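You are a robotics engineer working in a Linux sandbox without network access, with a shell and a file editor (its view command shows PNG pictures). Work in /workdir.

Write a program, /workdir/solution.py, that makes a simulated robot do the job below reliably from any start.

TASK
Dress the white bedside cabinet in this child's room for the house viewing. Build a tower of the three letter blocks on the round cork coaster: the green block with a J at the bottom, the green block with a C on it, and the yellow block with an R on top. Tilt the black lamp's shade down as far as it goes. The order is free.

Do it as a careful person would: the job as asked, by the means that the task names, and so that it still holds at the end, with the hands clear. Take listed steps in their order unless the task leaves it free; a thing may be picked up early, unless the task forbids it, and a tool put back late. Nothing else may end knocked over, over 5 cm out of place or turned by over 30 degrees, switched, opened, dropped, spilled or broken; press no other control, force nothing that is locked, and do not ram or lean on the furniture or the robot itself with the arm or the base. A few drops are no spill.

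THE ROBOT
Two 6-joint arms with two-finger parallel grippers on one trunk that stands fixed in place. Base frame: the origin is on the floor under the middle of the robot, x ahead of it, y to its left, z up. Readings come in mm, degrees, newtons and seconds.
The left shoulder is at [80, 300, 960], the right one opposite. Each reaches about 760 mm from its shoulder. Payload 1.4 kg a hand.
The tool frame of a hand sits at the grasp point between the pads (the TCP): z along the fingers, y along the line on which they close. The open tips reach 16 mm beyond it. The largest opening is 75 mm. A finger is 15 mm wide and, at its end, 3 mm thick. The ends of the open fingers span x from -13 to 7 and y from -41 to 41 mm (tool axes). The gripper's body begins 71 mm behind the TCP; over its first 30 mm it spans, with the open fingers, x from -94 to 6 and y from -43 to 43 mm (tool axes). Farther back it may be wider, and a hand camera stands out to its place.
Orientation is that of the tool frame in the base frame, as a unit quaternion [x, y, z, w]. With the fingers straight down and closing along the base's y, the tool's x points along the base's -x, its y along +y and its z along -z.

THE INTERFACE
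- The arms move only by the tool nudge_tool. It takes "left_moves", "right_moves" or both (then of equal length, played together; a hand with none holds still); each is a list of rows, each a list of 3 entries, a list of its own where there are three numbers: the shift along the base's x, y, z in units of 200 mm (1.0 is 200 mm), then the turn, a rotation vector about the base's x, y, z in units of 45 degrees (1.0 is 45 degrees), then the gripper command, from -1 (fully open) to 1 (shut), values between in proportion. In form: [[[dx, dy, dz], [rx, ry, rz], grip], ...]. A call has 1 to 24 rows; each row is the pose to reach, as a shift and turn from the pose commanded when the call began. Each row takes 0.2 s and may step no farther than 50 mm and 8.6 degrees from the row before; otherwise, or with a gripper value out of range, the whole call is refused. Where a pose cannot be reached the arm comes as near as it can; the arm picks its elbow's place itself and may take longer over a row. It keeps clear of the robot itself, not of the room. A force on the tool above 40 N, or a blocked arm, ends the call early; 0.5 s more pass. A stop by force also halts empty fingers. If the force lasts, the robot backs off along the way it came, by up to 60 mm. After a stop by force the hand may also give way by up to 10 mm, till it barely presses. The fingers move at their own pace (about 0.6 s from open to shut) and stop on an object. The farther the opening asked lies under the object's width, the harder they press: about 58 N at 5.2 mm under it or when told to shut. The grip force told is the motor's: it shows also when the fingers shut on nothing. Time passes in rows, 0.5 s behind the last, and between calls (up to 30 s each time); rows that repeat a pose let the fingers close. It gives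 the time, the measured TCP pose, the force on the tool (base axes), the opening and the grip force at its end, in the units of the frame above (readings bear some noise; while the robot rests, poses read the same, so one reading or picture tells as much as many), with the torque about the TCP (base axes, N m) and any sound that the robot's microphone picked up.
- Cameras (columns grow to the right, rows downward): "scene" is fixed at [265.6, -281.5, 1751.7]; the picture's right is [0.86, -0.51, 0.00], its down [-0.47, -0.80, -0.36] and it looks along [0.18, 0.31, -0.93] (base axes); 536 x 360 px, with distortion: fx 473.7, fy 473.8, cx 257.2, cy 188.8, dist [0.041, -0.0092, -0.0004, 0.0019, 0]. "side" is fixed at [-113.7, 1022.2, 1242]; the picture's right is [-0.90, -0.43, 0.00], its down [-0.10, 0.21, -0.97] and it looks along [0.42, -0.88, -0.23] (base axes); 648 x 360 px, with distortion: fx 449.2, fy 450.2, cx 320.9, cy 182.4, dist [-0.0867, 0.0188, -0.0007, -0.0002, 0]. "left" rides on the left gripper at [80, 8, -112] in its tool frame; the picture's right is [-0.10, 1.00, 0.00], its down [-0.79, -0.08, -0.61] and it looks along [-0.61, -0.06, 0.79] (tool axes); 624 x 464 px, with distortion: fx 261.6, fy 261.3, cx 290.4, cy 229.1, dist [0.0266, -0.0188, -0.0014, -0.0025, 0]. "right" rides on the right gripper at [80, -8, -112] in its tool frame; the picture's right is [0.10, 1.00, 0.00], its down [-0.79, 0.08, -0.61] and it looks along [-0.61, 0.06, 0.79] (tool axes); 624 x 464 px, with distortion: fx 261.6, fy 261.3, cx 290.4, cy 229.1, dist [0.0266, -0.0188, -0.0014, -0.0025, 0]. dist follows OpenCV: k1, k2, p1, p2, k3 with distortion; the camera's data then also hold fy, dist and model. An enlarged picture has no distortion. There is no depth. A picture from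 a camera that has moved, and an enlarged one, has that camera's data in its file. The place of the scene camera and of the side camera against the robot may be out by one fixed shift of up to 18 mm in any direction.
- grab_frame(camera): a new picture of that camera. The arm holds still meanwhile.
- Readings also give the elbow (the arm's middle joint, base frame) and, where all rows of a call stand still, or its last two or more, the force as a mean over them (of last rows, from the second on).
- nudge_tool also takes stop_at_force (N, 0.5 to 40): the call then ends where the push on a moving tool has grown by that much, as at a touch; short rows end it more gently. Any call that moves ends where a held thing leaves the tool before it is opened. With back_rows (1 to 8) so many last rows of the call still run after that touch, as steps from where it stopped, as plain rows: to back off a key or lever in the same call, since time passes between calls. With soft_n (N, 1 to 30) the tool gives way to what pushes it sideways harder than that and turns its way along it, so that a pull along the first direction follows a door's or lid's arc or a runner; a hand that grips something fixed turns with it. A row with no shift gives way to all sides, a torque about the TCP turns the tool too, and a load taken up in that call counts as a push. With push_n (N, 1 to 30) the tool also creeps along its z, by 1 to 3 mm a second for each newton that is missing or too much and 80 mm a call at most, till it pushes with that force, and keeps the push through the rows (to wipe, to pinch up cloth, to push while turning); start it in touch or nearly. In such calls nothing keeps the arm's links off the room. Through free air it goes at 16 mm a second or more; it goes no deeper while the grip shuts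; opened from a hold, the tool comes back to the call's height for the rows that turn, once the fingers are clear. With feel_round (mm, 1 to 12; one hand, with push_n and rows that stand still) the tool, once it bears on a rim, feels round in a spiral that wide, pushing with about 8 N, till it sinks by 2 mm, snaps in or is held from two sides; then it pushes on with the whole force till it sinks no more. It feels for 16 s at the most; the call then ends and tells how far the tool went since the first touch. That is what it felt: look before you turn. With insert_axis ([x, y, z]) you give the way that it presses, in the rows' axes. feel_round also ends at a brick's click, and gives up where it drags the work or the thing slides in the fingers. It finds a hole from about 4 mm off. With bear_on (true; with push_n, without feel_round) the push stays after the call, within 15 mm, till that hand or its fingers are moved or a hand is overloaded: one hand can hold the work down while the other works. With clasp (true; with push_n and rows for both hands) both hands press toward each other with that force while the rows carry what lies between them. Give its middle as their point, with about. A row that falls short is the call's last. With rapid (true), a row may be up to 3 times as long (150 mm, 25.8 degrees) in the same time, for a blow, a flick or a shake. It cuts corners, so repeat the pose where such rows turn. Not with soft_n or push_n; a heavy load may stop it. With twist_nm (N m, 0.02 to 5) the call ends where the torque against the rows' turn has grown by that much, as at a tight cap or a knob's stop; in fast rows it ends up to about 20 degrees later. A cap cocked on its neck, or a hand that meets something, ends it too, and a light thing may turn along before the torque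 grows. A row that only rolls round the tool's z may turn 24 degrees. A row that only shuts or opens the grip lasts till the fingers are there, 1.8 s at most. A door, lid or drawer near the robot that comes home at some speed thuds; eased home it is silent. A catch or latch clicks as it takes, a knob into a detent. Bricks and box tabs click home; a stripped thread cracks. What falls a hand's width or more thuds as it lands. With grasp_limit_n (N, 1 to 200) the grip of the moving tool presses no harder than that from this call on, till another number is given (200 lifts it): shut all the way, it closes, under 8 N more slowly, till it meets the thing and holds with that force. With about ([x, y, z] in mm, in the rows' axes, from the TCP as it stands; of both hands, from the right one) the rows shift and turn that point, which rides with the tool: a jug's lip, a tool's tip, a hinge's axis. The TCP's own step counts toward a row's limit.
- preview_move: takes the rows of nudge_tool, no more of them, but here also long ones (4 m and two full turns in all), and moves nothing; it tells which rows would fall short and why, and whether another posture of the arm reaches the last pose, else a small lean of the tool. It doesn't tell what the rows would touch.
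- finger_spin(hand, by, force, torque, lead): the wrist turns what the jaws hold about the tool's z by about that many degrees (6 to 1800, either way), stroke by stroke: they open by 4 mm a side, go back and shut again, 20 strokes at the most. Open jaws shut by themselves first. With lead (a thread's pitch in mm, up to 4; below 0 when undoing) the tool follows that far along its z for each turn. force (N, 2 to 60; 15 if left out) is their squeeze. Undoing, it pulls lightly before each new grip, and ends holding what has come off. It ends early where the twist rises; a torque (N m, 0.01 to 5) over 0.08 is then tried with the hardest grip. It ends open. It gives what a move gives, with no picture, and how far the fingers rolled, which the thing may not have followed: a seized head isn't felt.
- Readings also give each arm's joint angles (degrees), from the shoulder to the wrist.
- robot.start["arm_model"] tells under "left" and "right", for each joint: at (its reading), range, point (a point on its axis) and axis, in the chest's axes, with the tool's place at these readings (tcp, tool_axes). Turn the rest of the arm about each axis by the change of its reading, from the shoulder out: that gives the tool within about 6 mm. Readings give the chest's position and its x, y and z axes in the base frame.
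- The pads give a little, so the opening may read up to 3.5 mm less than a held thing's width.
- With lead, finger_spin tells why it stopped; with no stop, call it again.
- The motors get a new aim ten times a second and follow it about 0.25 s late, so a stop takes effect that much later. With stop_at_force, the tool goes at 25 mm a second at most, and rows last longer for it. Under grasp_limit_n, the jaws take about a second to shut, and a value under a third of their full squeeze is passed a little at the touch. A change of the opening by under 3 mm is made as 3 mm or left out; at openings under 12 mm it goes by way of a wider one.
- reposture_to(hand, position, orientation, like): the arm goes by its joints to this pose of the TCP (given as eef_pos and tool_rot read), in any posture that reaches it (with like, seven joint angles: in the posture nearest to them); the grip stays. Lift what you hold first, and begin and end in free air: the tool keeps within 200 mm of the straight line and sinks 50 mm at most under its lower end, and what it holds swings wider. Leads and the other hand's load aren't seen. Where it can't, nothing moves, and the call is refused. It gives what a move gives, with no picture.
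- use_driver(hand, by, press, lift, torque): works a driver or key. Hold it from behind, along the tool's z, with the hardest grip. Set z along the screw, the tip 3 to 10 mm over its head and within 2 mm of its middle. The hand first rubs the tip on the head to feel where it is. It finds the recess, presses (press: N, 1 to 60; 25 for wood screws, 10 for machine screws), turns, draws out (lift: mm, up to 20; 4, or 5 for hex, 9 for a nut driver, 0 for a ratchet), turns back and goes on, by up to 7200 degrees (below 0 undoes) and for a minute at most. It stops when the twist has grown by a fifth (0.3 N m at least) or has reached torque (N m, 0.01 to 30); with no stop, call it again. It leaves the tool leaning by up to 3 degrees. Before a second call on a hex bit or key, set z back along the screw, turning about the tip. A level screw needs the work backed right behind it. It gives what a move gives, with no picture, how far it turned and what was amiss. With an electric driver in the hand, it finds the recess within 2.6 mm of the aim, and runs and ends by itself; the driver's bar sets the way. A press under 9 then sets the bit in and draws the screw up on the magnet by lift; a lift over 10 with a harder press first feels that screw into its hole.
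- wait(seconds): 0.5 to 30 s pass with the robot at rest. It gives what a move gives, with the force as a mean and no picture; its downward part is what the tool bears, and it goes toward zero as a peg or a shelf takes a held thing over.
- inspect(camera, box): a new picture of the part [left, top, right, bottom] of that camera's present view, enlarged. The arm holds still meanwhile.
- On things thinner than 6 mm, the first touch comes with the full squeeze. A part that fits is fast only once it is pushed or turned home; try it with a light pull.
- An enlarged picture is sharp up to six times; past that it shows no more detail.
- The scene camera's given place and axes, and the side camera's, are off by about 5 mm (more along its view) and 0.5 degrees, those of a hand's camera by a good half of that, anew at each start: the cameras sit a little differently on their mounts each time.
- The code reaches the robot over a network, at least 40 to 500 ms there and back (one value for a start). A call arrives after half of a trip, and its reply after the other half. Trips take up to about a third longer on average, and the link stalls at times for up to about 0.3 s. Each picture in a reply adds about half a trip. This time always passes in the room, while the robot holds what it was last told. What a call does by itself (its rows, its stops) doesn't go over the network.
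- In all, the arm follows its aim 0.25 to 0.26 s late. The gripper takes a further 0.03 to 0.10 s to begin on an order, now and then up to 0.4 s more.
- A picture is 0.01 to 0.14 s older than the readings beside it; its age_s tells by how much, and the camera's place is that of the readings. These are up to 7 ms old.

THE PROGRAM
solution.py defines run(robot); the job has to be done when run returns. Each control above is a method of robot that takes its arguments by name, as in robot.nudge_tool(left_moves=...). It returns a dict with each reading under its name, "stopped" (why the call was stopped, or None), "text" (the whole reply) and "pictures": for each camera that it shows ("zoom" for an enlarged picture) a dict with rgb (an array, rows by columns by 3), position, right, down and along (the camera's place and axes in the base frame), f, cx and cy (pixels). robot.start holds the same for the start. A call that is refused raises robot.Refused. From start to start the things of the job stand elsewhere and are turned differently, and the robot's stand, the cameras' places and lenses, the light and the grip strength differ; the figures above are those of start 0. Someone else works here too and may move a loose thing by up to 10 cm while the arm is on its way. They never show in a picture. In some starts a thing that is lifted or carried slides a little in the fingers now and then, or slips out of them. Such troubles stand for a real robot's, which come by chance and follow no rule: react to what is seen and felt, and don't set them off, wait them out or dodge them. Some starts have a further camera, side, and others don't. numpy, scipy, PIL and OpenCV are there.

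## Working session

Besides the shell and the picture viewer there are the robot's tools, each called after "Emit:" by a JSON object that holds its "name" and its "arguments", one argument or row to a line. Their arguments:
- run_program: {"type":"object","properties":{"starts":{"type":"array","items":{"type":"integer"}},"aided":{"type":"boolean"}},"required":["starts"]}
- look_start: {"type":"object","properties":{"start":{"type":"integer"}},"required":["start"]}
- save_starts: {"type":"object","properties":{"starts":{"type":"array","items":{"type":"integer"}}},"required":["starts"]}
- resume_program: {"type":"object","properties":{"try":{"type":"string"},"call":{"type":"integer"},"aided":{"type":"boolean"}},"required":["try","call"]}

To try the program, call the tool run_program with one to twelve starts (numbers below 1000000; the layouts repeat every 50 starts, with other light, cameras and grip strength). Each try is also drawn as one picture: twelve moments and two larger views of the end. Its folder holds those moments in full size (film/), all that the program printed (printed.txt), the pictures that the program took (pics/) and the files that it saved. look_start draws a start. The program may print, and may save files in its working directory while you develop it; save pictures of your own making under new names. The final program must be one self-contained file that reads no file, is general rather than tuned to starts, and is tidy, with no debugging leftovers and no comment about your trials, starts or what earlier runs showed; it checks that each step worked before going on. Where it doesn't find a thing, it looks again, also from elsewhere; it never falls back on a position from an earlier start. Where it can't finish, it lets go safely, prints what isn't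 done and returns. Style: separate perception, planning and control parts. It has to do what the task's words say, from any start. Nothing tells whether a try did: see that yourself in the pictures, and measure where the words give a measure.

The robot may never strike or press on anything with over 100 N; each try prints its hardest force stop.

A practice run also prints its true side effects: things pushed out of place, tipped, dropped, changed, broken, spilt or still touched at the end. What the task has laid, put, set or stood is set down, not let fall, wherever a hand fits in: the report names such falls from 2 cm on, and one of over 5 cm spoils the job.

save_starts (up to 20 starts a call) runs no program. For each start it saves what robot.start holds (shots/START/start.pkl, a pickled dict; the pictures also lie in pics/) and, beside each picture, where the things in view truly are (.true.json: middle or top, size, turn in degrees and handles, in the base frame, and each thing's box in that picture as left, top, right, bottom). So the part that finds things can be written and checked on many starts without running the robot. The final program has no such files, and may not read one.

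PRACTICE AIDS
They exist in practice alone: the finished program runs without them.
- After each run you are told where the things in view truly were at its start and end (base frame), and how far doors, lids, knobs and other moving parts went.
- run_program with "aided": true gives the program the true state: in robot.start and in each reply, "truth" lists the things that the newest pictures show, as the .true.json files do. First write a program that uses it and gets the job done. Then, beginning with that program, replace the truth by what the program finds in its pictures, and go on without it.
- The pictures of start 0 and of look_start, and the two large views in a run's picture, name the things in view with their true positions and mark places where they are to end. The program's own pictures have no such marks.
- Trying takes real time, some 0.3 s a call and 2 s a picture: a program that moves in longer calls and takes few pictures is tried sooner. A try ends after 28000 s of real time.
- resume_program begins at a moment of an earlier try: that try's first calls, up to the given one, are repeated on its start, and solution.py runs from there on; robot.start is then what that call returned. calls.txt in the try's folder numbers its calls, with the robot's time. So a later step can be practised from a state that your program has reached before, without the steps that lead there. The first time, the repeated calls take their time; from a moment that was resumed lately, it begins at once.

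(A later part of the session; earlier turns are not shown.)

```bash
cd /workdir/dev; cat p1_head.py p2a_view.py p2b_find.py
```

```text
"""Builds the J-C-R block tower on the cork coaster and tilts the lamp's shade down.

Parts: models of the things, perception, planning, control, and the job itself.
Lengths are in mm and angles in degrees; places are in the robot's base frame.
"""
from dataclasses import dataclass, field, replace

import cv2
import numpy as np
from scipy.ndimage import gaussian_filter1d, map_coordinates
from scipy.optimize import least_squares
from scipy.sparse.csgraph import dijkstra
from scipy.spatial.transform import Rotation

UP = np.array([0.0, 0.0, 1.0])


def unit(v):
    return v / np.maximum(np.linalg.norm(v, axis=-1, keepdims=True), 1e-9)


def heading(azimuth):
    """The level unit vector at an azimuth."""
    a = np.radians(azimuth)
    return np.stack([np.cos(a), np.sin(a), np.zeros_like(a)], -1)


def azimuth_of(v):
    return np.degrees(np.arctan2(v[..., 1], v[..., 0]))


def wrap(angle, period=360.0):
    return (angle + period / 2) % period - period / 2


def turn(vector):
    """The rotation matrix of a rotation vector."""
    return Rotation.from_rotvec(vector, degrees=True).as_matrix()


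def turn_vector(matrix):
    return Rotation.from_matrix(matrix).as_rotvec(degrees=True)


def level_distance(a, b):
    return float(np.linalg.norm((a - b)[:2]))


# ======================================================================================
# Models of the things
# ======================================================================================

TOWER = ("J", "C", "R")
COLOUR = {"J": "green", "C": "green", "R": "yellow"}
BLOCK = 34.0
COASTER_RADIUS, COASTER_HEIGHT = 50.0, 6.0
USUAL_TOP = 720.0  # where the search begins; the top's height is then measured
ALLOWED_OFFSET = {"J": 12.0, "C": 6.5, "R": 6.5}  # from the middle of what a block stands on


@dataclass
class Cube:
    """A block: its middle, and its axes as the columns of a matrix."""
    centre: np.ndarray
    axes: np.ndarray

    @classmethod
    def upright(cls, centre, yaw):
        return cls(np.asarray(centre, float), turn(UP * yaw))

    def squared_to(self, axes):
        """The same cube, its axes renamed so that they lie nearest to the given ones."""
        options = self.axes @ Rotation.create_group("O").as_matrix()
        return Cube(self.centre, options[np.argmax(np.einsum("nij,ij->n", options, axes))])

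    def relative_to(self, origin, axes):
        return Cube((self.centre - origin) @ axes, axes.T @ self.axes)

    def placed_at(self, origin, axes):
        return Cube(origin + axes @ self.centre, axes @ self.axes)

    def turned(self, vector):
        return Cube(self.centre, turn(vector) @ self.axes)

    def angle_to(self, other):
        return float(np.linalg.norm(turn_vector(self.squared_to(other.axes).axes @ other.axes.T)))

    @property
    def yaw(self):
        return float(azimuth_of(self.squared_to(np.eye(3)).axes[:, 0]))

    @property
    def lean(self):
        return float(np.degrees(np.arccos(min(1.0, np.abs(self.axes[2]).max()))))

    def corners(self):
        signs = np.array([[x, y, z] for x in (-1, 1) for y in (-1, 1) for z in (-1, 1)])
        return self.centre + signs @ self.axes.T * BLOCK / 2

    def distance(self, points):
        over = np.abs((points - self.centre) @ self.axes) - BLOCK / 2
        return np.linalg.norm(np.maximum(over, 0), axis=-1) + np.minimum(over.max(-1), 0)


def round_distance(radial, axial):
    """Distance to a round body from how far a point lies beyond its side and its ends."""
    outside = np.hypot(np.maximum(radial, 0), np.maximum(axial, 0))
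    return outside + np.minimum(np.maximum(radial, axial), 0)


@dataclass
class Lamp:
    """The lamp: the middle of its foot, where the shade points, and the shade's elevation."""
    foot: np.ndarray
    azimuth: float
    elevation: float

    FOOT_RADIUS, FOOT_HEIGHT = 74.0, 22.0
    HINGE = (45.4, 297.0)  # ahead of the foot's middle, and above it
    STEM = ((-32, 20), (-32, 130), (-24, 195), (-2, 250), (45, 297))
    STEM_RADIUS = 12.0
    AXIS_OVER_HINGE = 21.5
    PROFILE = np.array([(-28, 22), (22, 22), (29, 31), (44, 41.5), (72, 49), (100, 54), (119, 57.5)])
    SWITCH_END = -48.0
    LOWEST = -58.0  # the shade's elevation at its lower stop

    @property
    def hinge(self):
        return self.foot + self.HINGE[0] * heading(self.azimuth) + self.HINGE[1] * UP

    def shade_axes(self):
        """Rows: along the shade towards its mouth, sideways, and up from its axis."""
        ahead, e = heading(self.azimuth), np.radians(self.elevation)
        along = np.cos(e) * ahead + np.sin(e) * UP
        side = np.cross(UP, ahead)
        return np.array([along, side, np.cross(along, side)])

    def on_shade(self, local):
        """Points given in the shade's axes, from its axis above the hinge."""
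        return self.hinge + (np.asarray(local) + UP * self.AXIS_OVER_HINGE) @ self.shade_axes()

    def shade_distance(self, points):
        local = (points - self.on_shade(np.zeros(3))) @ self.shade_axes().T
        along, radius = local[..., 0], np.hypot(local[..., 1], local[..., 2])
        return round_distance(radius - np.interp(along, *self.PROFILE.T),
                              np.maximum(along - self.PROFILE[-1, 0], self.SWITCH_END - along))

    def stand_distance(self, points):
        d = points - self.foot
        foot = round_distance(np.hypot(d[..., 0], d[..., 1]) - self.FOOT_RADIUS,
                              d[..., 2] - self.FOOT_HEIGHT)
        ahead, height = np.array(self.STEM, float).T
        off_stem = d - np.interp(d[..., 2], height, ahead)[..., None] * heading(self.azimuth)
        stem = round_distance(np.hypot(off_stem[..., 0], off_stem[..., 1]) - self.STEM_RADIUS,
                              d[..., 2] - height[-1])
        return np.minimum(foot, stem)


@dataclass
class World:
    """What is known of the things, in the frame of the scene camera."""
    top: float = USUAL_TOP
    coaster: np.ndarray = None  # the middle of its upper face
    lamp: Lamp = None
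    blocks: dict = field(default_factory=dict)
    outline: np.ndarray = None  # round the part of the top on which things were seen to stand

    def missing(self):
        names = [name for name in ("coaster", "lamp") if getattr(self, name) is None]
        return names + [f"block {letter}" for letter in TOWER if letter not in self.blocks]

    def with_block(self, letter, cube):
        return replace(self, blocks={**self.blocks, letter: cube})

    def without(self, *letters):
        return replace(self, blocks={k: c for k, c in self.blocks.items() if k not in letters})

    def as_cube(self, name):
        """The pose of a block, given by its letter, or of the "coaster"."""
        return Cube.upright(self.coaster, 0.0) if name == "coaster" else self.blocks[name]

    def extent(self, name):
        """Points all round a block or the coaster."""
        if name == "coaster":
            return self.coaster + COASTER_RADIUS * heading(np.arange(0.0, 360.0, 30.0))
        return self.blocks[name].corners()

    def seat(self, letter):
        """Where a block's middle belongs."""
        level = TOWER.index(letter)
        if level:
            return self.blocks[TOWER[level - 1]].centre + BLOCK * UP
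        return self.coaster + BLOCK / 2 * UP

    def built(self, doubt=0.0):
        """How many blocks, from the bottom up, stand as they should, give or take a doubt (mm)."""
        for count, letter in enumerate(TOWER):
            cube = self.blocks.get(letter)
            if (cube is None or self.coaster is None or cube.lean > 1
                    or np.linalg.norm(cube.centre - self.seat(letter)) > ALLOWED_OFFSET[letter] + doubt):
                return count
        return len(TOWER)

    def under(self, place):
        """The letters of the blocks that bear a block with its middle at a place."""
        return [letter for letter, cube in self.blocks.items()
                if level_distance(cube.centre, place) < 0.7 * BLOCK < place[2] - cube.centre[2]]

    def covered(self, letter):
        return any(letter in self.under(cube.centre) for cube in self.blocks.values())

    def resting_height(self, centre):
        """The nearest height at which a block's middle can rest at this place."""
        lowest = self.top + BLOCK / 2
        if self.coaster is not None and level_distance(centre, self.coaster) < COASTER_RADIUS:
            lowest += COASTER_HEIGHT
        return lowest + BLOCK * np.clip(np.rint((centre[2] - lowest) / BLOCK), 0, 2)

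    def note_outline(self):
        rim = heading(np.arange(0.0, 360.0, 30.0))
        points = [c.centre + BLOCK / 2 * rim for c in self.blocks.values()]
        points += [self.coaster + COASTER_RADIUS * rim, self.lamp.foot + Lamp.FOOT_RADIUS * rim]
        self.outline = cv2.convexHull(np.vstack(points)[:, :2].astype(np.float32))[:, 0]

    def depth_on_top(self, points):
        """How far inside the outline each point lies."""
        return np.array([cv2.pointPolygonTest(self.outline, tuple(p[:2]), True) for p in points])

# ======================================================================================
# Perception
# ======================================================================================

class View:
    """A picture together with the camera that took it."""

    def __init__(self, picture):
        self.rgb = np.asarray(picture["rgb"], np.float32)
        self.size = np.array(self.rgb.shape[1::-1])
        self.position = np.array(picture["position"], float)
        self.axes = Rotation.from_matrix(
            np.array([picture["right"], picture["down"], picture["along"]], float).T).as_matrix()
        self.focal = np.array([picture["f"], picture.get("fy", picture["f"])], float)
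        self.centre = np.array([picture["cx"], picture["cy"]], float)
        self.dist = np.array(picture.get("dist", np.zeros(5)), float)

    def project(self, points):
        local = (points - self.position) @ self.axes
        depth = np.maximum(local[..., 2], 1.0)
        x, y = np.clip(local[..., 0] / depth, -2, 2), np.clip(local[..., 1] / depth, -2, 2)
        k1, k2, p1, p2, k3 = self.dist
        r2 = np.minimum(x * x + y * y, 2.5)
        gain = 1 + r2 * (k1 + r2 * (k2 + r2 * k3))
        bent = np.stack([x * gain + 2 * p1 * x * y + p2 * (r2 + 2 * x * x),
                         y * gain + 2 * p2 * x * y + p1 * (r2 + 2 * y * y)], -1)
        return self.centre + self.focal * bent

    def ray(self, pixel):
        """The line of sight through a pixel, scaled to unit depth."""
        bent = ((np.asarray(pixel, float) - self.centre) / self.focal).reshape(1, 1, 2)
        return self.axes @ np.append(cv2.undistortPoints(bent, np.eye(3), self.dist).ravel(), 1.0)

    def at_height(self, pixel, height):
        ray = self.ray(pixel)
        return self.position + ray * (height - self.position[2]) / min(ray[2], -1e-3)

    def scale(self, point):
        """Pixels per mm at a point."""
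        return self.focal[0] / max((point - self.position) @ self.axes[:, 2], 1.0)

    def shows(self, points):
        pixels = self.project(points)
        return np.all((pixels > 1) & (pixels < self.size - 2), -1)

    def sample(self, image, points):
        pixels = self.project(points)
        return map_coordinates(image, [pixels[..., 1], pixels[..., 0]], order=1, mode="nearest")

    def ink(self, colour, blur):
        """How strongly each pixel shows a colour, whatever the light: about 1 on the paint.
        Bare wood and a block's pale ground show neither green nor yellow."""
        r, g, b = np.moveaxis(cv2.GaussianBlur(self.rgb, (0, 0), max(blur, 0.3)), -1, 0)
        if colour == "green":
            return (g - r) / (g + r + 30) / 0.2
        if colour == "yellow":
            return np.maximum((np.minimum(2 * r - g, 1.9 * g - 0.9 * r) - b) / (g + b + 30) / 0.4, 0.1)
        if colour == "cork":
            return (r - b) / (r + b + 30) / 0.25
        return -np.log(np.maximum(r, np.maximum(g, b)) + 12)


def peak(curves, steps):
    """Where each curve (a row) is highest, between the steps, and how high it is there."""
    best = np.clip(curves.argmax(1), 1, len(steps) - 2)
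    rows = np.arange(len(curves))
    before, at, after = (curves[rows, best + k] for k in (-1, 0, 1))
    bend = np.maximum(2 * at - before - after, 1e-9)
    return steps[best] + np.clip((after - before) / (2 * bend), -1, 1) * (steps[1] - steps[0]), at


def edge_residual(view, points, outward, tangent):
    """A function that tells how far (mm) model points are seen from these edge points."""
    pixels = view.project(points)
    along = unit(view.project(points + tangent) - pixels)
    across = np.stack([-along[:, 1], along[:, 0]], -1)
    across *= np.sign(np.sum((view.project(points + outward) - pixels) * across, -1))[:, None]
    across /= view.scale(points.mean(0))
    return lambda model: np.sum((view.project(model) - pixels) * across, -1)


def robust_fit(misses, scale, pull, count):
    """The numbers (so many) that make the misses small, where those far over the scale count
    for little, against a pull towards what is expected. Gives them and the misses left."""
    def residual(x):
        miss = misses(x) / scale
        return np.append(scale * np.sign(miss) * np.sqrt(np.log1p(miss ** 2)), pull(x))

    x = least_squares(residual, np.zeros(count), method="lm", max_nfev=12 * (count + 1)).x
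    return x, misses(x)


def hidden_by(view, cubes):
    """A function that tells which points these blocks hide from the camera."""
    def hidden(points):
        sight = unit(view.position - points)[:, None] * np.arange(1.5, 150.0, 3.0)[:, None]
        behind = [(cube.distance(points[:, None] + sight) < 0.5).any(1) for cube in cubes]
        return np.any(behind + [np.zeros(len(points), bool)], axis=0)
    return hidden


# ---- Blocks: every face bears a painted frame, and the frames give the block's pose.

FRAME_MIDDLE, FRAME_WIDTH = 13.55, 1.9


def frame_samples(count):
    """Points along the frames in the block's axes, with their faces' normals, the ways
    out from the faces' middles and the ways along the frames."""
    ways = np.vstack([np.eye(3), -np.eye(3)])
    rows = [(n * BLOCK / 2 + out * FRAME_MIDDLE + np.cross(n, out) * t, n, out, np.cross(n, out))
            for n in ways for out in ways if n @ out == 0 for t in np.linspace(-10.5, 10.5, count)]
    return np.array(rows).swapaxes(0, 1)


def visible_frames(view, cube, samples, hidden):
    """The samples that face the camera: their points in the block's axes, how squarely they
    are seen, and the samples in the base's axes."""
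    placed = samples @ cube.axes.T
    placed[0] += cube.centre
    facing = np.sum(unit(view.position - placed[0]) * placed[1], -1)
    seen = facing > 0.15
    seen[seen] = ~hidden(placed[0][seen])
    return samples[0][seen], facing[seen], placed[:, seen]


def search_cube(view, colour, guesses, radius, hidden):
    """Slides each guess by up to radius (mm) across the picture, to where its frames match.
    Gives the few best that differ from each other."""
< truncated lines 358-371 >
...np.clip(pixels + pad - reach, 0, np.array(windows.shape[1::-1]) - 1).T
            values.append(windows[y.astype(int), x.astype(int)])
        contrast = np.clip(values[0] - np.maximum(values[1], values[2]), 0, 0.25)
        score = np.tensordot(facing / np.sqrt(facing.sum()), contrast, 1).astype(np.float32)
        rows, columns = np.nonzero(score == cv2.dilate(score, np.ones((7, 7), np.uint8)))
        for k in np.argsort(-score[rows, columns])[:2]:
            ray = view.ray(view.project(cube.centre) + (np.array([columns[k], rows[k]]) - reach) / shrink)
            slid = Cube(view.position + ray * view.focal[0] / view.scale(cube.centre), cube.axes)
            matches.append((score[rows[k], columns[k]], slid))
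    best = []
    for _, cube in sorted(matches, key=lambda match: -match[0])[:40]:
        if not any(np.linalg.norm(np.cross(cube.centre - other.centre, view.axes[:, 2])) < 3
                   and cube.angle_to(other) < 9 for other in best):
            best.append(cube)
    return best[:5]


def refine_cube(view, ink, cube, sway, hidden):
    """Fits the frames to the picture, for a cube whose tilt is known to about sway (degrees).
    Gives the cube and the share of its frames that fit."""
    pixel = 1 / view.scale(cube.centre)
    samples, guessed, share = frame_samples(9), cube.axes, 0.0
    for span in (3.2, 2.6, 2.0, 1.4, 1.0):
        local, facing, (points, _, outward, tangent) = visible_frames(view, cube, samples, hidden)
        steps = np.linspace(-span, span, 31)

        def ink_at(offset):
            return view.sample(ink, points[:, None] + (steps + offset)[:, None] * outward[:, None])

        half, rim = FRAME_WIDTH / 2, max(0.45, 0.8 * pixel)
        rise = np.maximum(ink_at(rim - half) - ink_at(-rim - half), 0)
        fall = np.maximum(ink_at(half - rim) - ink_at(half + rim), 0)
        offset, contrast = peak(np.sqrt(rise * fall), steps)
        good = (contrast > 0.1) & view.shows(points)
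        if good.sum() < 14:
            return cube, 0.0
        miss = edge_residual(view, (points + offset[:, None] * outward)[good], outward[good], tangent[good])
        tilted = turn_vector(cube.axes @ guessed.T)[:2]
        x, left = robust_fit(lambda x: miss(cube.centre + x[:3] + local[good] @ (turn(x[3:]) @ cube.axes).T),
                             0.15 * span, lambda x: 0.3 / sway * (tilted + x[3:5]), 6)
        cube = Cube(cube.centre + x[:3], turn(x[3:]) @ cube.axes)
        fits = np.minimum(contrast[good] / 0.2, 1) / (1 + (left / max(0.3, 0.6 * pixel)) ** 4)
        share = fits @ facing[good] / max(facing.sum(), 20.0)
    return cube, share


def find_cube(view, colour, guesses, radius, sway, others):
    """The block of a colour within about radius (mm) of the guesses, among other blocks, or None.
    It is expected to lean as the first guess does, to about sway (degrees)."""
    hidden, first = hidden_by(view, others), guesses[0]
    sight = first.centre - view.position
    count = int(0.8 * radius / np.linalg.norm(sight) / 0.06)
    guesses = [Cube(cube.centre + 0.06 * k * sight, cube.axes)
               for k in sorted(range(-count, count + 1), key=abs) for cube in guesses]
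    ink = view.ink(colour, max(0.2 * view.scale(first.centre), 0.6))
    best, found = 0.55, None
    for match in search_cube(view, colour, guesses, radius, hidden):
        cube, share = refine_cube(view, ink, match, sway, hidden)
        share -= 0.004 * np.linalg.norm(turn_vector(cube.squared_to(first.axes).axes @ first.axes.T)[:2])
        if share > best:
            best, found = share, cube
    return found


LETTER_STROKES = {  # width and the points along the stroke, from the face's middle
    "J": [(4.2, [(2, 7.5), (2, -4.5), (1, -6.5)]), (1.2, [(-2, 9.1), (6, 9.1)]),
          (1.5, [(1.5, -7), (-0.5, -8.8), (-3, -9.1), (-5.3, -8.4), (-5.4, -5.6)])],
    "C": [(3.4, [(-4.4, 4.6), (-5.6, 2), (-5.6, -2), (-4.4, -4.6)]),
          (1.3, [(-4, 6), (-1.5, 7.3), (2, 7.6), (5.7, 6.4), (5.7, 4)]),
          (1.3, [(-4, -6), (-1.5, -7.3), (2, -7.4), (5.7, -6.2), (5.7, -3.6)])]}


def read_letter(view, cube):
    """The letter that a green block shows on one of its faces, or None."""
    steps = np.arange(-11, 11.1, 0.25)
    best, found = 0.6, None
    for normal, across in zip(*(np.vstack([w, -w]) for w in (cube.axes.T, np.roll(cube.axes.T, 1, 0)))):
        middle = cube.centre + normal * BLOCK / 2
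        if unit(view.position - middle) @ normal < 0.2:
            continue
        points = middle + steps[None, :, None] * across - steps[:, None, None] * np.cross(normal, across)
        face = cv2.GaussianBlur(view.sample(view.ink("green", 0.5), points), (0, 0), 2.5)
        for letter, strokes in LETTER_STROKES.items():
            drawn = np.zeros(face.shape, np.float32)
            for width, stroke in strokes:
                pixels = np.rint((np.array(stroke) * (1, -1) + 11) * 4).astype(np.int32)
                cv2.polylines(drawn, [pixels], False, 1.0, int(width * 4))
            drawn = cv2.GaussianBlur(drawn, (0, 0), 2.5)
            match = max(np.corrcoef(np.rot90(face, k).ravel(), drawn.ravel())[0, 1] for k in range(4))
            if match > best:
                best, found = match, letter
    return found


# ---- Maps of the space before the robot, seen from above, in which things are searched.

CELL = 4.0
MAP_X, MAP_Y = np.arange(220.0, 860.0, CELL), np.arange(-440.0, 440.0, CELL)


def map_points(height):
    return np.stack(np.broadcast_arrays(MAP_X[:, None], MAP_Y[None, :], height), -1)


def from_above(view, image, height):
    """An image laid on the level plane at a height; 0 where the picture does not reach."""
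    points = map_points(height)
    return view.sample(image, points) * view.shows(points)


def map_peaks(score, height, least, count):
    """The places of a map's highest peaks, the highest first."""
    top = (score == cv2.dilate(score, np.ones((9, 9), np.uint8))) & (score > least)
    return list(map_points(height)[top][np.argsort(-score[top])[:count]])


def disc(radius):
    """A filter for maps that takes the mean over a disc."""
    steps = np.arange(-int(radius / CELL), int(radius / CELL) + 1) * CELL
    inside = np.hypot(steps[:, None], steps) <= radius
    return (inside / inside.sum()).astype(np.float32)


def block_spots(view, height):
    """Places at a height where the picture has a small patch of the blocks' colours."""
    r, g, b = np.moveaxis(cv2.GaussianBlur(view.rgb, (0, 0), 0.7), -1, 0)
    paint = np.minimum(g - b, 2.3 * g - b - 1.3 * r) / (g + 40)
    paint = from_above(view, np.clip(paint, 0, 0.4), height)
    score = cv2.filter2D(paint, -1, disc(18)) - cv2.filter2D(paint, -1, disc(60))
    return map_peaks(score, height, 0.04, 6)


# ---- The coaster: a cork disc on the pale top.

RIM_ROUNDING = 2.0


def coaster_spots(view, height):
    """Places at a height where the picture has a patch of cork's colour and the coaster's size."""
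    r, g, b = np.moveaxis(cv2.GaussianBlur(view.rgb, (0, 0), 1.2), -1, 0)
    hue = (g - b) / np.maximum(r - b, 1)
    cork = (view.ink("cork", 1.2) > 0.55) & (hue > 0.35) & (hue < 0.8)
    cork = from_above(view, cork.astype(np.float32), height)
    inner, outer = (cv2.filter2D(cork, -1, disc(COASTER_RADIUS + d)) for d in (-2, 20))
    return map_peaks(3 * inner - 4 * outer, height, 0.2, 3)


def fit_coaster(view, centre, hidden):
    """Fits the coaster's outline. Gives the middle of its top and the share of it that fits."""
    pixel = 1 / view.scale(centre)
    ink = np.minimum(view.ink("cork", max(0.4 / pixel, 0.8)), 0.9)
    dark = view.ink("black", 1.0)
    outward = heading(np.arange(0.0, 360.0, 4.0))
    tangent, share = np.cross(UP, outward), 0.0
    for span in (28.0, 16.0, 8.0, 4.0, 3.0):
        across = unit(np.cross(tangent, view.position - centre - COASTER_RADIUS * outward))
        rim = ((COASTER_RADIUS - RIM_ROUNDING) * outward + RIM_ROUNDING * across
               - np.where(across[:, 2:] > 0, RIM_ROUNDING, COASTER_HEIGHT - RIM_ROUNDING) * UP)
        steps, reach = np.linspace(-span, span, 57), max(1.2, 0.08 * span, 1.5 * pixel)
        line = (centre + rim)[:, None] + steps[:, None] * outward[:, None]
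        inside, outside = line - reach * outward[:, None], line + reach * outward[:, None]
        on_top = view.sample(dark, outside + outward[:, None]) < view.sample(dark, inside) + 0.35
        fall = (view.sample(ink, inside) - view.sample(ink, outside)) * (on_top & view.shows(outside))
        offset, contrast = peak(gaussian_filter1d(fall, 1.0, axis=1), steps)
        good = (contrast > 0.25) & ~hidden(centre + rim)
        if good.sum() < 20:
            return centre, 0.0
        miss = edge_residual(view, (centre + rim + offset[:, None] * outward)[good],
                             outward[good], tangent[good])
        depth = unit(centre - view.position)
        x, left = robust_fit(lambda x: miss(centre + x + rim[good]), 0.12 * span,
                             lambda x: 0.01 * span * x @ depth, 3)
        centre, share = centre + x, np.sum(np.abs(left) < max(0.8, pixel)) / len(rim)
    return centre, share


def find_coaster(view, guess, cubes):
    centre, share = fit_coaster(view, guess, hidden_by(view, cubes))
    return centre if share > 0.3 else None


# ---- The lamp: the dark outlines of its foot and its shade.

FOOT_OUT = heading(np.arange(0.0, 360.0, 10.0))  # the ways out of the foot, all round it


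def shade_outline(lamp, eye):
    """The edge of the shade's dark outside as seen from a place, in the shade's axes:
    points, the ways out of the shade there, and the ways along the edge."""
    eye = lamp.shade_axes() @ (eye - lamp.on_shade(np.zeros(3)))
    off_axis, towards = np.hypot(eye[1], eye[2]), np.arctan2(eye[2], eye[1])
    ahead, rows = np.array([1.0, 0.0, 0.0]), []

    def radial(angle):
        return np.array([0.0, np.cos(towards + angle), np.sin(towards + angle)])

    def grazing(along):
        before, radius, after = np.interp([along - 1, along, along + 1], *Lamp.PROFILE.T)
        slope = (after - before) / 2
        return radius, slope, np.arccos(np.clip((radius + slope * (eye[0] - along)) / off_axis, -1, 1))

    for along in (-20, -12, -4, 4, 12, 33, 39, 50, 58, 66, 76, 84, 92, 103, 109, 115):
        radius, slope, angle = grazing(along)
        for way in (radial(angle), radial(-angle)) if 0 < angle < np.pi else ():
            rows.append((along * ahead + radius * way, way, ahead + slope * way))
    (back, back_radius), (mouth, mouth_radius) = Lamp.PROFILE[[0, -1]]
    for angle in np.linspace(-0.85, 0.85, 19) * grazing(mouth - 2)[2]:
        rows.append((mouth * ahead + mouth_radius * radial(angle), ahead, radial(angle + np.pi / 2)))
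    for angle in np.array([-0.9, -0.7, -0.5, 0.5, 0.7, 0.9]) + np.pi * (eye[0] < back):
        rows.append((back * ahead + back_radius * radial(angle), -ahead, radial(angle + np.pi / 2)))
    return np.array(rows).swapaxes(0, 1)


def lamp_outline(lamp, eye):
    """A function that puts the outline's points on a lamp of about this pose, and the
    ways out of the lamp and along the outline at those points."""
    on_shade, shade_out, shade_along = shade_outline(lamp, eye)
    facing = (FOOT_OUT @ (eye - lamp.foot) > Lamp.FOOT_RADIUS)[:, None]
    on_foot = Lamp.FOOT_RADIUS * FOOT_OUT + np.where(facing, 4.0, 12.0) * UP
    axes = lamp.shade_axes()
    return (lambda other: np.vstack([other.on_shade(on_shade), other.foot + on_foot]),
            np.vstack([shade_out @ axes, FOOT_OUT]),
            np.vstack([shade_along @ axes, np.cross(UP, FOOT_OUT)]))


def darkness(view, blur):
    """0 on what is as pale as the cabinet or the wall, 1 on what is as dark as the lamp."""
    dark = view.ink("black", blur)
    return np.clip((dark - np.percentile(dark, 35) - 0.15) / 0.75, 0, 1)


def search_lamp(view, top):
    """The poses of the lamp whose outlines best match the picture, the best first."""
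    places, pad = map_points(top)[::2, ::2], 40
    middle, dark = places.mean((0, 1)), darkness(view, 1.2) + 1
    layers = np.array([np.pad(from_above(view, dark, top + z)[::2, ::2], pad)
                       for z in range(0, 420, 10)], np.float32)
    windows = np.lib.stride_tricks.sliding_window_view(layers, places.shape[:2], axis=(1, 2))

    def looked_up(points):
        x, y, z = np.rint((points - middle) / (2 * CELL, 2 * CELL, 10)).astype(int).T
        return windows[z, x + pad, y + pad]

    def contrast(points, outward):
        deep, inside, outside = (looked_up(points + d * outward) for d in (-20, -8, 10))
        return (((inside - 1) * (2.2 - outside) + 0.4 * (deep - 1) - 0.7) * (outside > 0)).mean(0)

    foot, found = contrast(middle + 10 * UP + Lamp.FOOT_RADIUS * FOOT_OUT, FOOT_OUT), []
    for azimuth in np.arange(0.0, 360.0, 10.0):
        for elevation in (5.0, -25.0, -55.0):
            lamp = Lamp(middle, azimuth, elevation)
            points, outward, _ = shade_outline(lamp, view.position)
            score = 0.5 * foot + contrast(lamp.on_shade(points), outward @ lamp.shade_axes())
            found.append((score.max(), replace(lamp, foot=places.reshape(-1, 3)[score.argmax()])))
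    return [lamp for _, lamp in sorted(found, key=lambda pair: -pair[0])[:6]]


def fit_lamp(view, lamp, shade_only=False):
    """Fits the lamp's outline, or only the shade's elevation on a lamp that stands where it did.
    Gives the lamp and the share of the shade's outline that fits."""
    pixel = 1 / view.scale(lamp.hinge)
    dark, share = darkness(view, max(0.6 / pixel, 0.6)), 0.0
    free = np.array([0.0, 0.0, 0.0, 1.0]) if shade_only else np.ones(4)
    for span in (24.0, 16.0, 10.0, 6.0, 4.0, 4.0):
        place, outward, tangent = lamp_outline(lamp, view.position)
        points, steps, reach = place(lamp), np.linspace(-span, span, 41), max(2.0, 1.2 * pixel)
        on_shade = np.arange(len(points)) < len(points) - len(FOOT_OUT)
        across = unit(np.cross(unit(points - view.position), tangent))
        outward = across * np.sign(np.sum(across * outward, -1))[:, None]
        line = points[:, None] + steps[:, None] * outward[:, None]
        fall = (view.sample(dark, line - reach * outward[:, None])
                - view.sample(dark, line + reach * outward[:, None])) * view.shows(line)
        offset, contrast = peak(gaussian_filter1d(fall, 1.5, axis=1), steps)
        good = contrast > 0.25
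        if np.sum(good & on_shade) < 12:
            return lamp, 0.0
        miss = edge_residual(view, (points + offset[:, None] * outward)[good], outward[good], tangent[good])

        def moved(x):
            return Lamp(lamp.foot + (x[0], x[1], 0), lamp.azimuth + x[2], lamp.elevation + x[3])

        x, left = robust_fit(lambda x: miss(place(moved(free * x))[good]), 0.2 * span, lambda x: 0.03 * x, 4)
        fits = np.abs(left) < max(4.0, 1.5 * pixel)
        lamp, share = moved(free * x), np.sum(fits & on_shade[good]) / on_shade.sum()
    return lamp, share
```

```bash
cd /workdir/dev; cat p2c_eyes.py p3_plan.py
```

```text
# ---- Looking: pictures taken and turned into the places of things.

def any_yaw(centre):
    return [Cube.upright(centre, yaw) for yaw in np.arange(0.0, 90.0, 6.0)]


def at_rest(world, cube, view):
    """A sighted block put at the height at which it must rest, and upright unless it leans."""
    rise = world.resting_height(cube.centre) - cube.centre[2]
    sight = unit(cube.centre - view.position)
    centre = cube.centre + rise * (UP + sight[2] * sight * (1, 1, 0))
    return Cube.upright(centre, cube.yaw) if cube.lean < 6 else Cube(centre + 2 * UP, cube.axes)


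def as_high(cube, other):
    return abs(cube.centre[2] - other.centre[2]) < BLOCK / 2


def with_bearers(before, letter, cube):
    """A sighted block by its letter. If it is as high as before, the same blocks still bear it."""
    blocks, old = {letter: cube}, before.blocks.get(letter)
    for name in before.under(old.centre) if old is not None and as_high(cube, old) else ():
        bearer = before.blocks[name]
        blocks[name] = Cube(bearer.centre + cube.centre - old.centre, bearer.axes)
    return blocks


class Eyes:
    """Looks with the fixed cameras and with the camera of the working hand."""

    def __init__(self, robot, hand):
        self.robot, self.hand = robot, hand
        self.lenses = {name: View(picture) for name, picture in robot.start["pictures"].items()}
        self.top_measured = False

    def lens(self, camera):
        """A camera as it stands now, to tell what it would show."""
        lens = self.lenses[camera]
        return self.hand.put_camera(lens) if camera == self.hand.side else lens

    def _view(self, camera, picture):
        view = View(picture)
        return self.hand.take_in_picture(view) if camera == self.hand.side else view

    def sway(self, camera):
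        """By how many degrees a camera may be turned from how it is thought to stand."""
        return 5.0 if camera == self.hand.side else 1.0

    def in_sight(self, world):
        """The names of the blocks and the coaster before the hand's camera, the nearest first."""
        lens = self.lens(self.hand.side)
        names = list(world.blocks) + ["coaster"] * (world.coaster is not None)
        return sorted((name for name in names if lens.shows(world.as_cube(name).centre)),
                      key=lambda name: -lens.scale(world.as_cube(name).centre))

    def look(self, camera):
        return self._view(camera, self.robot.grab_frame(camera=camera)["pictures"][camera])

    def zoom(self, camera, points, margin):
        """An enlarged picture of points with a margin (mm) round them."""
        lens, points = self.lens(camera), np.atleast_2d(points)
        pixels = lens.project(points)
        half = np.ptp(pixels, axis=0) / 2 + margin * lens.scale(points.mean(0))
        half = np.clip(half, lens.size / 12, lens.size / 2)
        middle = np.clip((pixels.max(0) + pixels.min(0)) / 2, half, lens.size - half)
        box = np.rint(np.append(middle - half, middle + half)).astype(int).tolist()
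        return self._view(camera, self.robot.inspect(camera=camera, box=box)["pictures"]["zoom"])

    def search(self, camera, world, before):
        """Adds to a world what this camera shows of the things that are missing in it.
        They are sought first where they were in the world before, then all over."""
        view, heights = self.look(camera), []
        if world.coaster is None:
            spots = [] if before.coaster is None else [before.coaster]
            for spot in spots + coaster_spots(view, world.top + COASTER_HEIGHT):
                zoom = self.zoom(camera, spot, COASTER_RADIUS + 30)
                world.coaster = find_coaster(zoom, spot, before.blocks.values())
                if world.coaster is not None:
                    heights.append(world.coaster[2] - COASTER_HEIGHT)
                    break
        found = self.search_blocks(camera, view, world, before)
        heights += [cube.centre[2] - BLOCK / 2 for cube in found.values()]
        if heights and not self.top_measured:
            world.top, self.top_measured = float(np.median(heights)), True
        if world.coaster is not None:
            world.coaster = view.at_height(view.project(world.coaster), world.top + COASTER_HEIGHT)
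        world.blocks.update({letter: at_rest(world, cube, view) for letter, cube in found.items()})
        if world.lamp is None:
            lamp, share = max((fit_lamp(view, lamp) for lamp in search_lamp(view, world.top)),
                              key=lambda fit: fit[1])
            world.lamp = self.lamp(camera, lamp) if share > 0.4 else None

    def search_blocks(self, camera, view, world, before):
        """The missing blocks that a camera shows, by their letters."""
        blocks, unread = dict(world.blocks), []
        for letter in TOWER[::-1]:
            old = before.blocks.get(letter)
            if letter in blocks or old is None or not view.shows(old.centre):
                continue
            if camera == self.hand.side or not before.without(*blocks).covered(letter):
                cube = self.block(camera, World(blocks={**blocks, letter: old}), letter, 14)
                if cube is not None and as_high(cube, old):
                    blocks = with_bearers(before, letter, cube) | blocks
        for spot in block_spots(view, world.top + 25):
            known, sight = list(blocks.values()) + unread, unit(spot - view.position)
            if len(known) < len(TOWER) and all(
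                    np.linalg.norm(np.cross(cube.centre - spot, sight)) > 24 for cube in known):
                letter, cube = self.block_at(camera, view, world.top, spot, known)
                if letter is not None:
                    blocks = with_bearers(before, letter, cube) | blocks
                elif cube is not None:
                    unread.append(cube)
        left = [letter for letter in "JC" if letter not in blocks]
        if len(left) == len(unread) == 1:
            blocks[left[0]] = unread[0]
        return {letter: cube for letter, cube in blocks.items() if letter not in world.blocks}

    def block_at(self, camera, view, top, spot, known):
        """The letter and the pose of a new block behind a spot in a view; each may be None."""
        zoom = self.zoom(camera, spot, 45)
        guesses = [cube for level in range(len(TOWER))
                   for cube in any_yaw(view.at_height(view.project(spot), top + (level + 0.6) * BLOCK))]
        for colour in ("green", "yellow"):
            cube = find_cube(zoom, colour, guesses, 28, self.sway(camera), known)
            if cube is not None and all(other.distance(cube.centre) > 8 for other in known):
                return read_letter(zoom, cube) if colour == "green" else "R", cube
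        return None, None

    def lamp(self, camera, guess, shade_only=False):
        """The lamp near a guess, or None."""
        outline = lamp_outline(guess, self.lens(camera).position)[0](guess)
        lamp, share = fit_lamp(self.zoom(camera, outline, 25), guess, shade_only)
        return lamp if share > 0.5 else None

    def block(self, camera, world, letter, radius):
        """A known block as a camera shows it now, within a radius of its place; or None."""
        known = world.blocks[letter]
        zoom = self.zoom(camera, known.corners(), radius)
        guesses = [known.turned(UP * yaw) for yaw in (0.0, -5.0, 5.0)]
        others = world.without(letter).blocks.values()
        seen = find_cube(zoom, COLOUR[letter], guesses, radius, self.sway(camera), others)
        if seen is None or (letter != "R" and read_letter(zoom, seen) not in (letter, None)):
            return None
        return seen.squared_to(known.axes)

    def load(self, world, letter, held, below=None):
        """In one picture of the hand's camera: the held block in the tool's axes, and the thing
        below it (a letter or "coaster") as a cube. Each is None if it is not seen."""
        points = held.placed_at(*self.hand.place).corners()
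        if below is not None:
            points = np.vstack([points, world.extent(below)])
        zoom = self.zoom(self.hand.side, points, 14)
        cube, pinch = held.placed_at(*self.hand.place), self.hand.place[1][:, 1]
        guesses = [cube] + [cube.turned(axis * angle) for axis in (pinch, -pinch, UP, -UP)
                            for angle in (10.0, 20.0, 30.0, 42.0)]
        seen = find_cube(zoom, COLOUR[letter], guesses, 14, 5.0, [])
        if seen is None:
            return None, None
        support = None if below is None else self.support(zoom, world, below, [seen])
        return seen.squared_to(cube.axes).relative_to(*self.hand.place), support

    def thing(self, world, name):
        """The coaster or a block as the hand's camera shows it at its place, as a cube; or None."""
        return self.support(self.zoom(self.hand.side, world.extent(name), 20), world, name, [])

    @staticmethod
    def support(view, world, name, above):
        """The coaster or a block of the tower under other blocks, as a cube; or None."""
        others = above + list(world.without(name).blocks.values())
        if name == "coaster":
            centre = find_coaster(view, world.coaster, others)
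            return None if centre is None else Cube.upright(centre, 0.0)
        seen = find_cube(view, COLOUR[name], [world.blocks[name]], 14, 5.0, others)
        return None if seen is None else seen.squared_to(world.blocks[name].axes)

    def measure_tower(self, world, height):
        """Measures in one picture how each of the lowest blocks stands on what is under it.
        Tells whether they were all seen."""
        if height == 0:
            return True
        names = ("coaster",) + TOWER[:height]
        zoom = self.zoom(self.hand.side, np.vstack([world.extent(name) for name in names]), 14)
        seen = [self.support(zoom, world, name, []) for name in names]
        if any(cube is None for cube in seen):
            return False
        for letter, lower, upper in zip(TOWER, seen, seen[1:]):
            offset = upper.centre - lower.centre - BLOCK * (0.5 if letter == TOWER[0] else 1.0) * UP
            sight = unit(upper.centre - zoom.position)
            offset = offset - sight * offset[2] / min(sight[2], -0.3)
            world.blocks[letter] = at_rest(world, Cube(world.seat(letter) + offset, upper.axes), zoom)
        return True


# ======================================================================================
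# Planning
# ======================================================================================
# A pose of the hand is [x, y, z, azimuth, tilt]. The fingers always close along a level
# line; they point straight down at tilt 0 and level along the azimuth at tilt 90.

FULL_OPENING = 75.0
LAMP_MARGIN, BLOCK_MARGIN, TOP_MARGIN = 16.0, 6.0, 3.0
TRAVEL_MARGIN = 12.0  # kept on top of the others while the hand travels
REACH_MARGIN = 14.0  # a nearly straight arm cannot be steered finely
WALL_ROOM = 25.0  # the hand goes no farther than this behind the things


def tool_axes(pose):
    """The tool's axes, as columns, at one pose or at many."""
    ahead, tilt = heading(pose[..., 3]), np.radians(pose[..., 4])[..., None]
    x = -np.cos(tilt) * ahead - np.sin(tilt) * UP
    z = np.sin(tilt) * ahead - np.cos(tilt) * UP
    return np.stack([x, np.cross(z, x), z], -1)


def shifted(pose, shift):
    return pose + np.append(shift, (0.0, 0.0))


def hand_balls(opening):
    """The gripper and its camera as balls: rows of x, y, z (tool axes) and radius."""
    balls = [(87, 9, -121, 14), (58, 9, -125, 8), (34, 9, -125, 8), (10, 9, -125, 8),
             (-78, 0, -104, 17)]
    balls += [(-44, 0, z, 31) for z in (-110, -135, -160, -180)]
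    balls += [(x, y, -81, 15) for x in (-80, -55, -30, -6) for y in (-31, 0, 31)]
    for z, back, thick, count in ((14, -8, 4, 2), (2, -17, 6, 3), (-12, -31, 9, 3),
                                  (-26, -48, 14, 4), (-42, -76, 20, 4), (-60, -92, 24, 5)):
        for x in np.linspace(back + thick / 2, 7 - thick / 2, count):
            balls += [(x, side * (opening + thick) / 2, z, thick / 2) for side in (-1, 1)]
    return np.array(balls, float)


class Arm:
    """Closed-form kinematics of one arm, measured off the robot's own arm model.

    The joints are truly some degrees from where they are read, and the fixed camera that
    places the things is shifted. Sightings by the hand's camera calibrate both."""

    JOINTS = [0, 1, 3, 4, 5, 6]
    DOUBT = np.array([0.8, 0.5, 1.0, 4.0, 4.0, 3.0, 25.0, 25.0, 25.0])  # of the offsets and the shift

    def __init__(self, start, side):
        model, chest = start["arm_model"][side], np.array(start["chest position"])
        point = np.array(model["point"])[self.JOINTS] + chest
        axis = np.array(model["axis"])[self.JOINTS]
        tcp, axes = np.array(model["tcp"]) + chest, np.array(model["tool_axes"]).T
        wrist = point[4] + axis[4] * ((point[5] - point[4]) @ axis[4])
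        self.pillar = np.append(point[0, :2], point[1, 2])
        self.shoulder_out = level_distance(point[1], point[0])
        self.upper, self.fore, self.link = np.linalg.norm(
            [point[2] - point[1], point[3] - point[2], wrist - point[3]], axis=1)
        self.wrist_in_tool = (wrist - tcp) @ axes
        angles, _, parts = self.solve(tcp, axes)
        own_axes = np.array([UP] + [parts["normal"]] * 3 + [parts["motor"], axes[:, 2]])
        sign = np.sign(np.sum(axis * own_axes, axis=1))[:, None]
        room = np.array(model["range"])[self.JOINTS] - np.array(model["at"])[self.JOINTS, None]
        self.limits = np.sort(angles[:, None] + sign * room, axis=1)
        self.offsets, self.shift, self.sightings = np.zeros(6), np.zeros(3), []

    def solve(self, tcp, axes):
        """Joint angles, the reach to spare (mm) and the places of the arm's parts."""
        x, z = axes[..., 0], axes[..., 2]
        wrist = tcp + axes @ self.wrist_in_tool
        pan = azimuth_of(wrist - self.pillar)
        out, normal = heading(pan), heading(pan + 90)
        sideways = np.sum(z * normal, -1)
        link = unit(z - sideways[..., None] * normal)
        motor = np.cross(link, normal)
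        knuckle = wrist - self.link * link
        shoulder = self.pillar + self.shoulder_out * out
        span = np.linalg.norm(knuckle - shoulder, axis=-1)

        def pitch(v):
            return np.degrees(np.arctan2(np.sum(v * out, -1), v[..., 2]))

        cosine = (self.upper ** 2 + span ** 2 - self.fore ** 2) / (2 * self.upper * span)
        upper = pitch(knuckle - shoulder) - np.degrees(np.arccos(np.clip(cosine, -1, 1)))
        lean = np.radians(upper)[..., None]
        elbow = shoulder + self.upper * (np.sin(lean) * out + np.cos(lean) * UP)
        fore = pitch(knuckle - elbow)
        roll = np.arctan2(np.sum(np.cross(x, motor) * z, -1), -np.sum(x * motor, -1))
        angles = np.stack([pan, upper, wrap(fore - upper), wrap(pitch(link) - fore),
                           np.degrees(np.arcsin(np.clip(sideways, -1, 1))), np.degrees(roll)], -1)
        parts = dict(normal=normal, motor=motor, link=link, wrist=wrist, knuckle=knuckle,
                     elbow=elbow)
        return angles, self.upper + self.fore - span, parts

    def forward(self, angles):
        """The TCP and the tool's axes at joint angles, for one set of them or for many."""
        out, normal = heading(angles[..., 0]), heading(angles[..., 0] + 90)
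        pitch = np.radians(np.cumsum(angles[..., 1:4], -1))[..., None]
        links = np.sin(pitch) * out[..., None, :] + np.cos(pitch) * UP
        wrist = self.pillar + self.shoulder_out * out + [self.upper, self.fore, self.link] @ links
        yaw, roll = np.radians(angles[..., 4:5]), np.radians(angles[..., 5:6])
        z = np.cos(yaw) * links[..., 2, :] + np.sin(yaw) * normal
        motor = np.cross(links[..., 2, :], normal)
        x = -np.cos(roll) * motor - np.sin(roll) * np.cross(z, motor)
        axes = np.stack([x, np.cross(z, x), z], -1)
        return wrist - axes @ self.wrist_in_tool, axes

    def true_place(self, tcp, axes):
        """Where the tool is when it reads so."""
        tcp, axes = self.forward(self.solve(tcp, axes)[0] + self.offsets)
        return tcp + self.shift, axes

    def read_place(self, tcp, axes):
        """What the tool reads when it is there."""
        return self.forward(self.solve(tcp - self.shift, axes)[0] - self.offsets)

    def calibrate(self, reading, seen, known, weights):
        """Takes in that, at a reading, a cube seen at one place truly has another.
        The weights tell how well its x, y, z and its turn about each are known."""
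        local = seen.squared_to(known.axes).relative_to(*self.true_place(*reading))
        self.sightings.append((self.solve(*reading)[0], local, known, np.array(weights, float)))
        self.fit_sightings()

    def forget_sighting(self):
        self.sightings.pop()
        self.fit_sightings()

    def fit_sightings(self):
        """Fits the joints' offsets and the shift; the newest sighting counts the most by far."""
        def residual(x):
            rows = [x / self.DOUBT]
            for index, (angles, local, known, weights) in enumerate(self.sightings[-12:][::-1]):
                tcp, axes = self.forward(angles + x[:6])
                miss = np.append(tcp + x[6:] + axes @ local.centre - known.centre,
                                 turn_vector(axes @ local.axes @ known.axes.T))
                rows.append(weights * miss / np.repeat((3.5, 1.0) if index else (0.2, 0.35), 3))
            return np.concatenate(rows)

        x = least_squares(residual, np.append(self.offsets, self.shift)).x
        self.offsets, self.shift = x[:6], x[6:]

    def spare_reach(self, poses):
        return self.solve(poses[:, :3] - self.shift, tool_axes(poses))[1]

    def posture(self, poses, opening):
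        """For many poses: the room left in reach and joints, and arm and hand as balls."""
        tcp, axes = poses[:, :3], tool_axes(poses)
        angles, spare, p = self.solve(tcp - self.shift, axes)
        read = angles - self.offsets
        to_limit = np.minimum(read - self.limits[:, 0], self.limits[:, 1] - read).min(-1)
        room = np.minimum(spare - REACH_MARGIN, 2.0 * (to_limit - 5.0))
        forearm = p["elbow"] - p["knuckle"]
        forearm = forearm + 50 * np.cross(p["normal"], unit(forearm))
        links = [p["wrist"] + 55 * p["motor"], p["wrist"] + 74 * p["motor"],
                 p["wrist"] + 70 * p["motor"] - 16 * p["link"], p["wrist"] - 45 * p["link"]]
        links += [p["knuckle"] + share * forearm for share in (0, 0.2, 0.4, 0.6, 0.8)]
        hand = hand_balls(opening)
        centres = np.concatenate([tcp[:, None] + np.einsum("nij,kj->nki", axes, hand[:, :3]),
                                  np.stack(links, 1) + self.shift], 1)
        return room, centres, np.append(hand[:, 3], np.full(len(links), 38.0))


def clearance(world, points, radii, with_shade=True):
    """The least gap beyond the margins between balls (the last axis) and the known things.
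    The gap over the top counts double: its height is well known, and the fingers work near it."""
    height, gaps = points[..., 2] - world.top, []
    if world.coaster is not None:
        from_coaster = np.linalg.norm((points - world.coaster)[..., :2], axis=-1)
        height = height - COASTER_HEIGHT * (from_coaster < COASTER_RADIUS + 8)
    if world.outline is not None:
        gaps.append(world.outline[:, 0].max() + WALL_ROOM - points[..., 0])
    if world.lamp is not None:
        gaps.append(world.lamp.stand_distance(points) - LAMP_MARGIN)
        if with_shade:
            gaps.append(world.lamp.shade_distance(points) - LAMP_MARGIN)
    gaps += [cube.distance(points) - BLOCK_MARGIN for cube in world.blocks.values()]
    gaps.append(2 * (height - TOP_MARGIN) - radii)
    return (np.min(gaps, axis=0) - radii).min(-1)


def slack(arm, world, poses, opening, held=None, with_shade=True):
    """How far each pose is from being out of reach or too near to something; below 0 it is."""
    poses = np.atleast_2d(poses)
    room, centres, radii = arm.posture(poses, opening)
    room = np.minimum(room, clearance(world, centres, radii, with_shade))
    if held is not None:
        corners = poses[:, None, :3] + np.einsum("nij,kj->nki", tool_axes(poses), held.corners())
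        edges = (corners[:, :, None] + corners[:, None]).reshape(len(poses), -1, 3) / 2
        room = np.minimum(room, clearance(world, edges, 2.0))
    return room


def pose_distance(a, b):
    return np.linalg.norm((a - b) * (1, 1, 1, 2, 2), axis=-1)


def plan_path(arm, world, start, goal, opening, held=None):
    """Poses to go through in straight lines, the goal last; None where there is no way.
    A held block stays over the cabinet's top."""
    ends = np.array([start, goal])
    at_ends = np.minimum(slack(arm, world, ends, opening, held), 0) - 1.0

    def free(poses):
        ramp = at_ends + 0.2 * pose_distance(poses[:, None], ends)
        return slack(arm, world, poses, opening, held) >= ramp.min(1).clip(max=TRAVEL_MARGIN)

    random = np.random.default_rng(0)
    for count, width in ((0, 0), (120, 1.0), (300, 2.2)):
        vias = start + random.random((count, 1)) * (goal - start) + shifted(np.zeros(5), 30 * UP)
        vias = vias + width * random.normal(size=(count, 5)) * (40, 40, 30, 20, 10)
        vias = vias[vias[:, 2] > ends[:, 2].min()]
        if held is not None:
            vias = vias[world.depth_on_top(vias) > 0]
        vias = np.vstack([shifted(ends, rise * UP) for rise in (20, 40, 60, 90, 120)] + [vias])
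        nodes = np.vstack([ends, vias[free(vias)]])
        cost = pose_distance(nodes[:, None], nodes) + 25
        checked = np.zeros(cost.shape, bool)
        for _ in range(400):
            length, following = dijkstra(cost, indices=1, return_predecessors=True)
            if not np.isfinite(length[0]):
                break
            route = [0]
            while route[-1] != 1:
                route.append(following[route[-1]])
            for a, b in zip(route, route[1:]):
                line = np.linspace(nodes[a], nodes[b], int(cost[a, b] / 7))
                if not (checked[a, b] or free(line).all()):
                    cost[a, b] = cost[b, a] = 0
                    break
                checked[a, b] = True
            else:
                return nodes[route[1:]]
    return None
```

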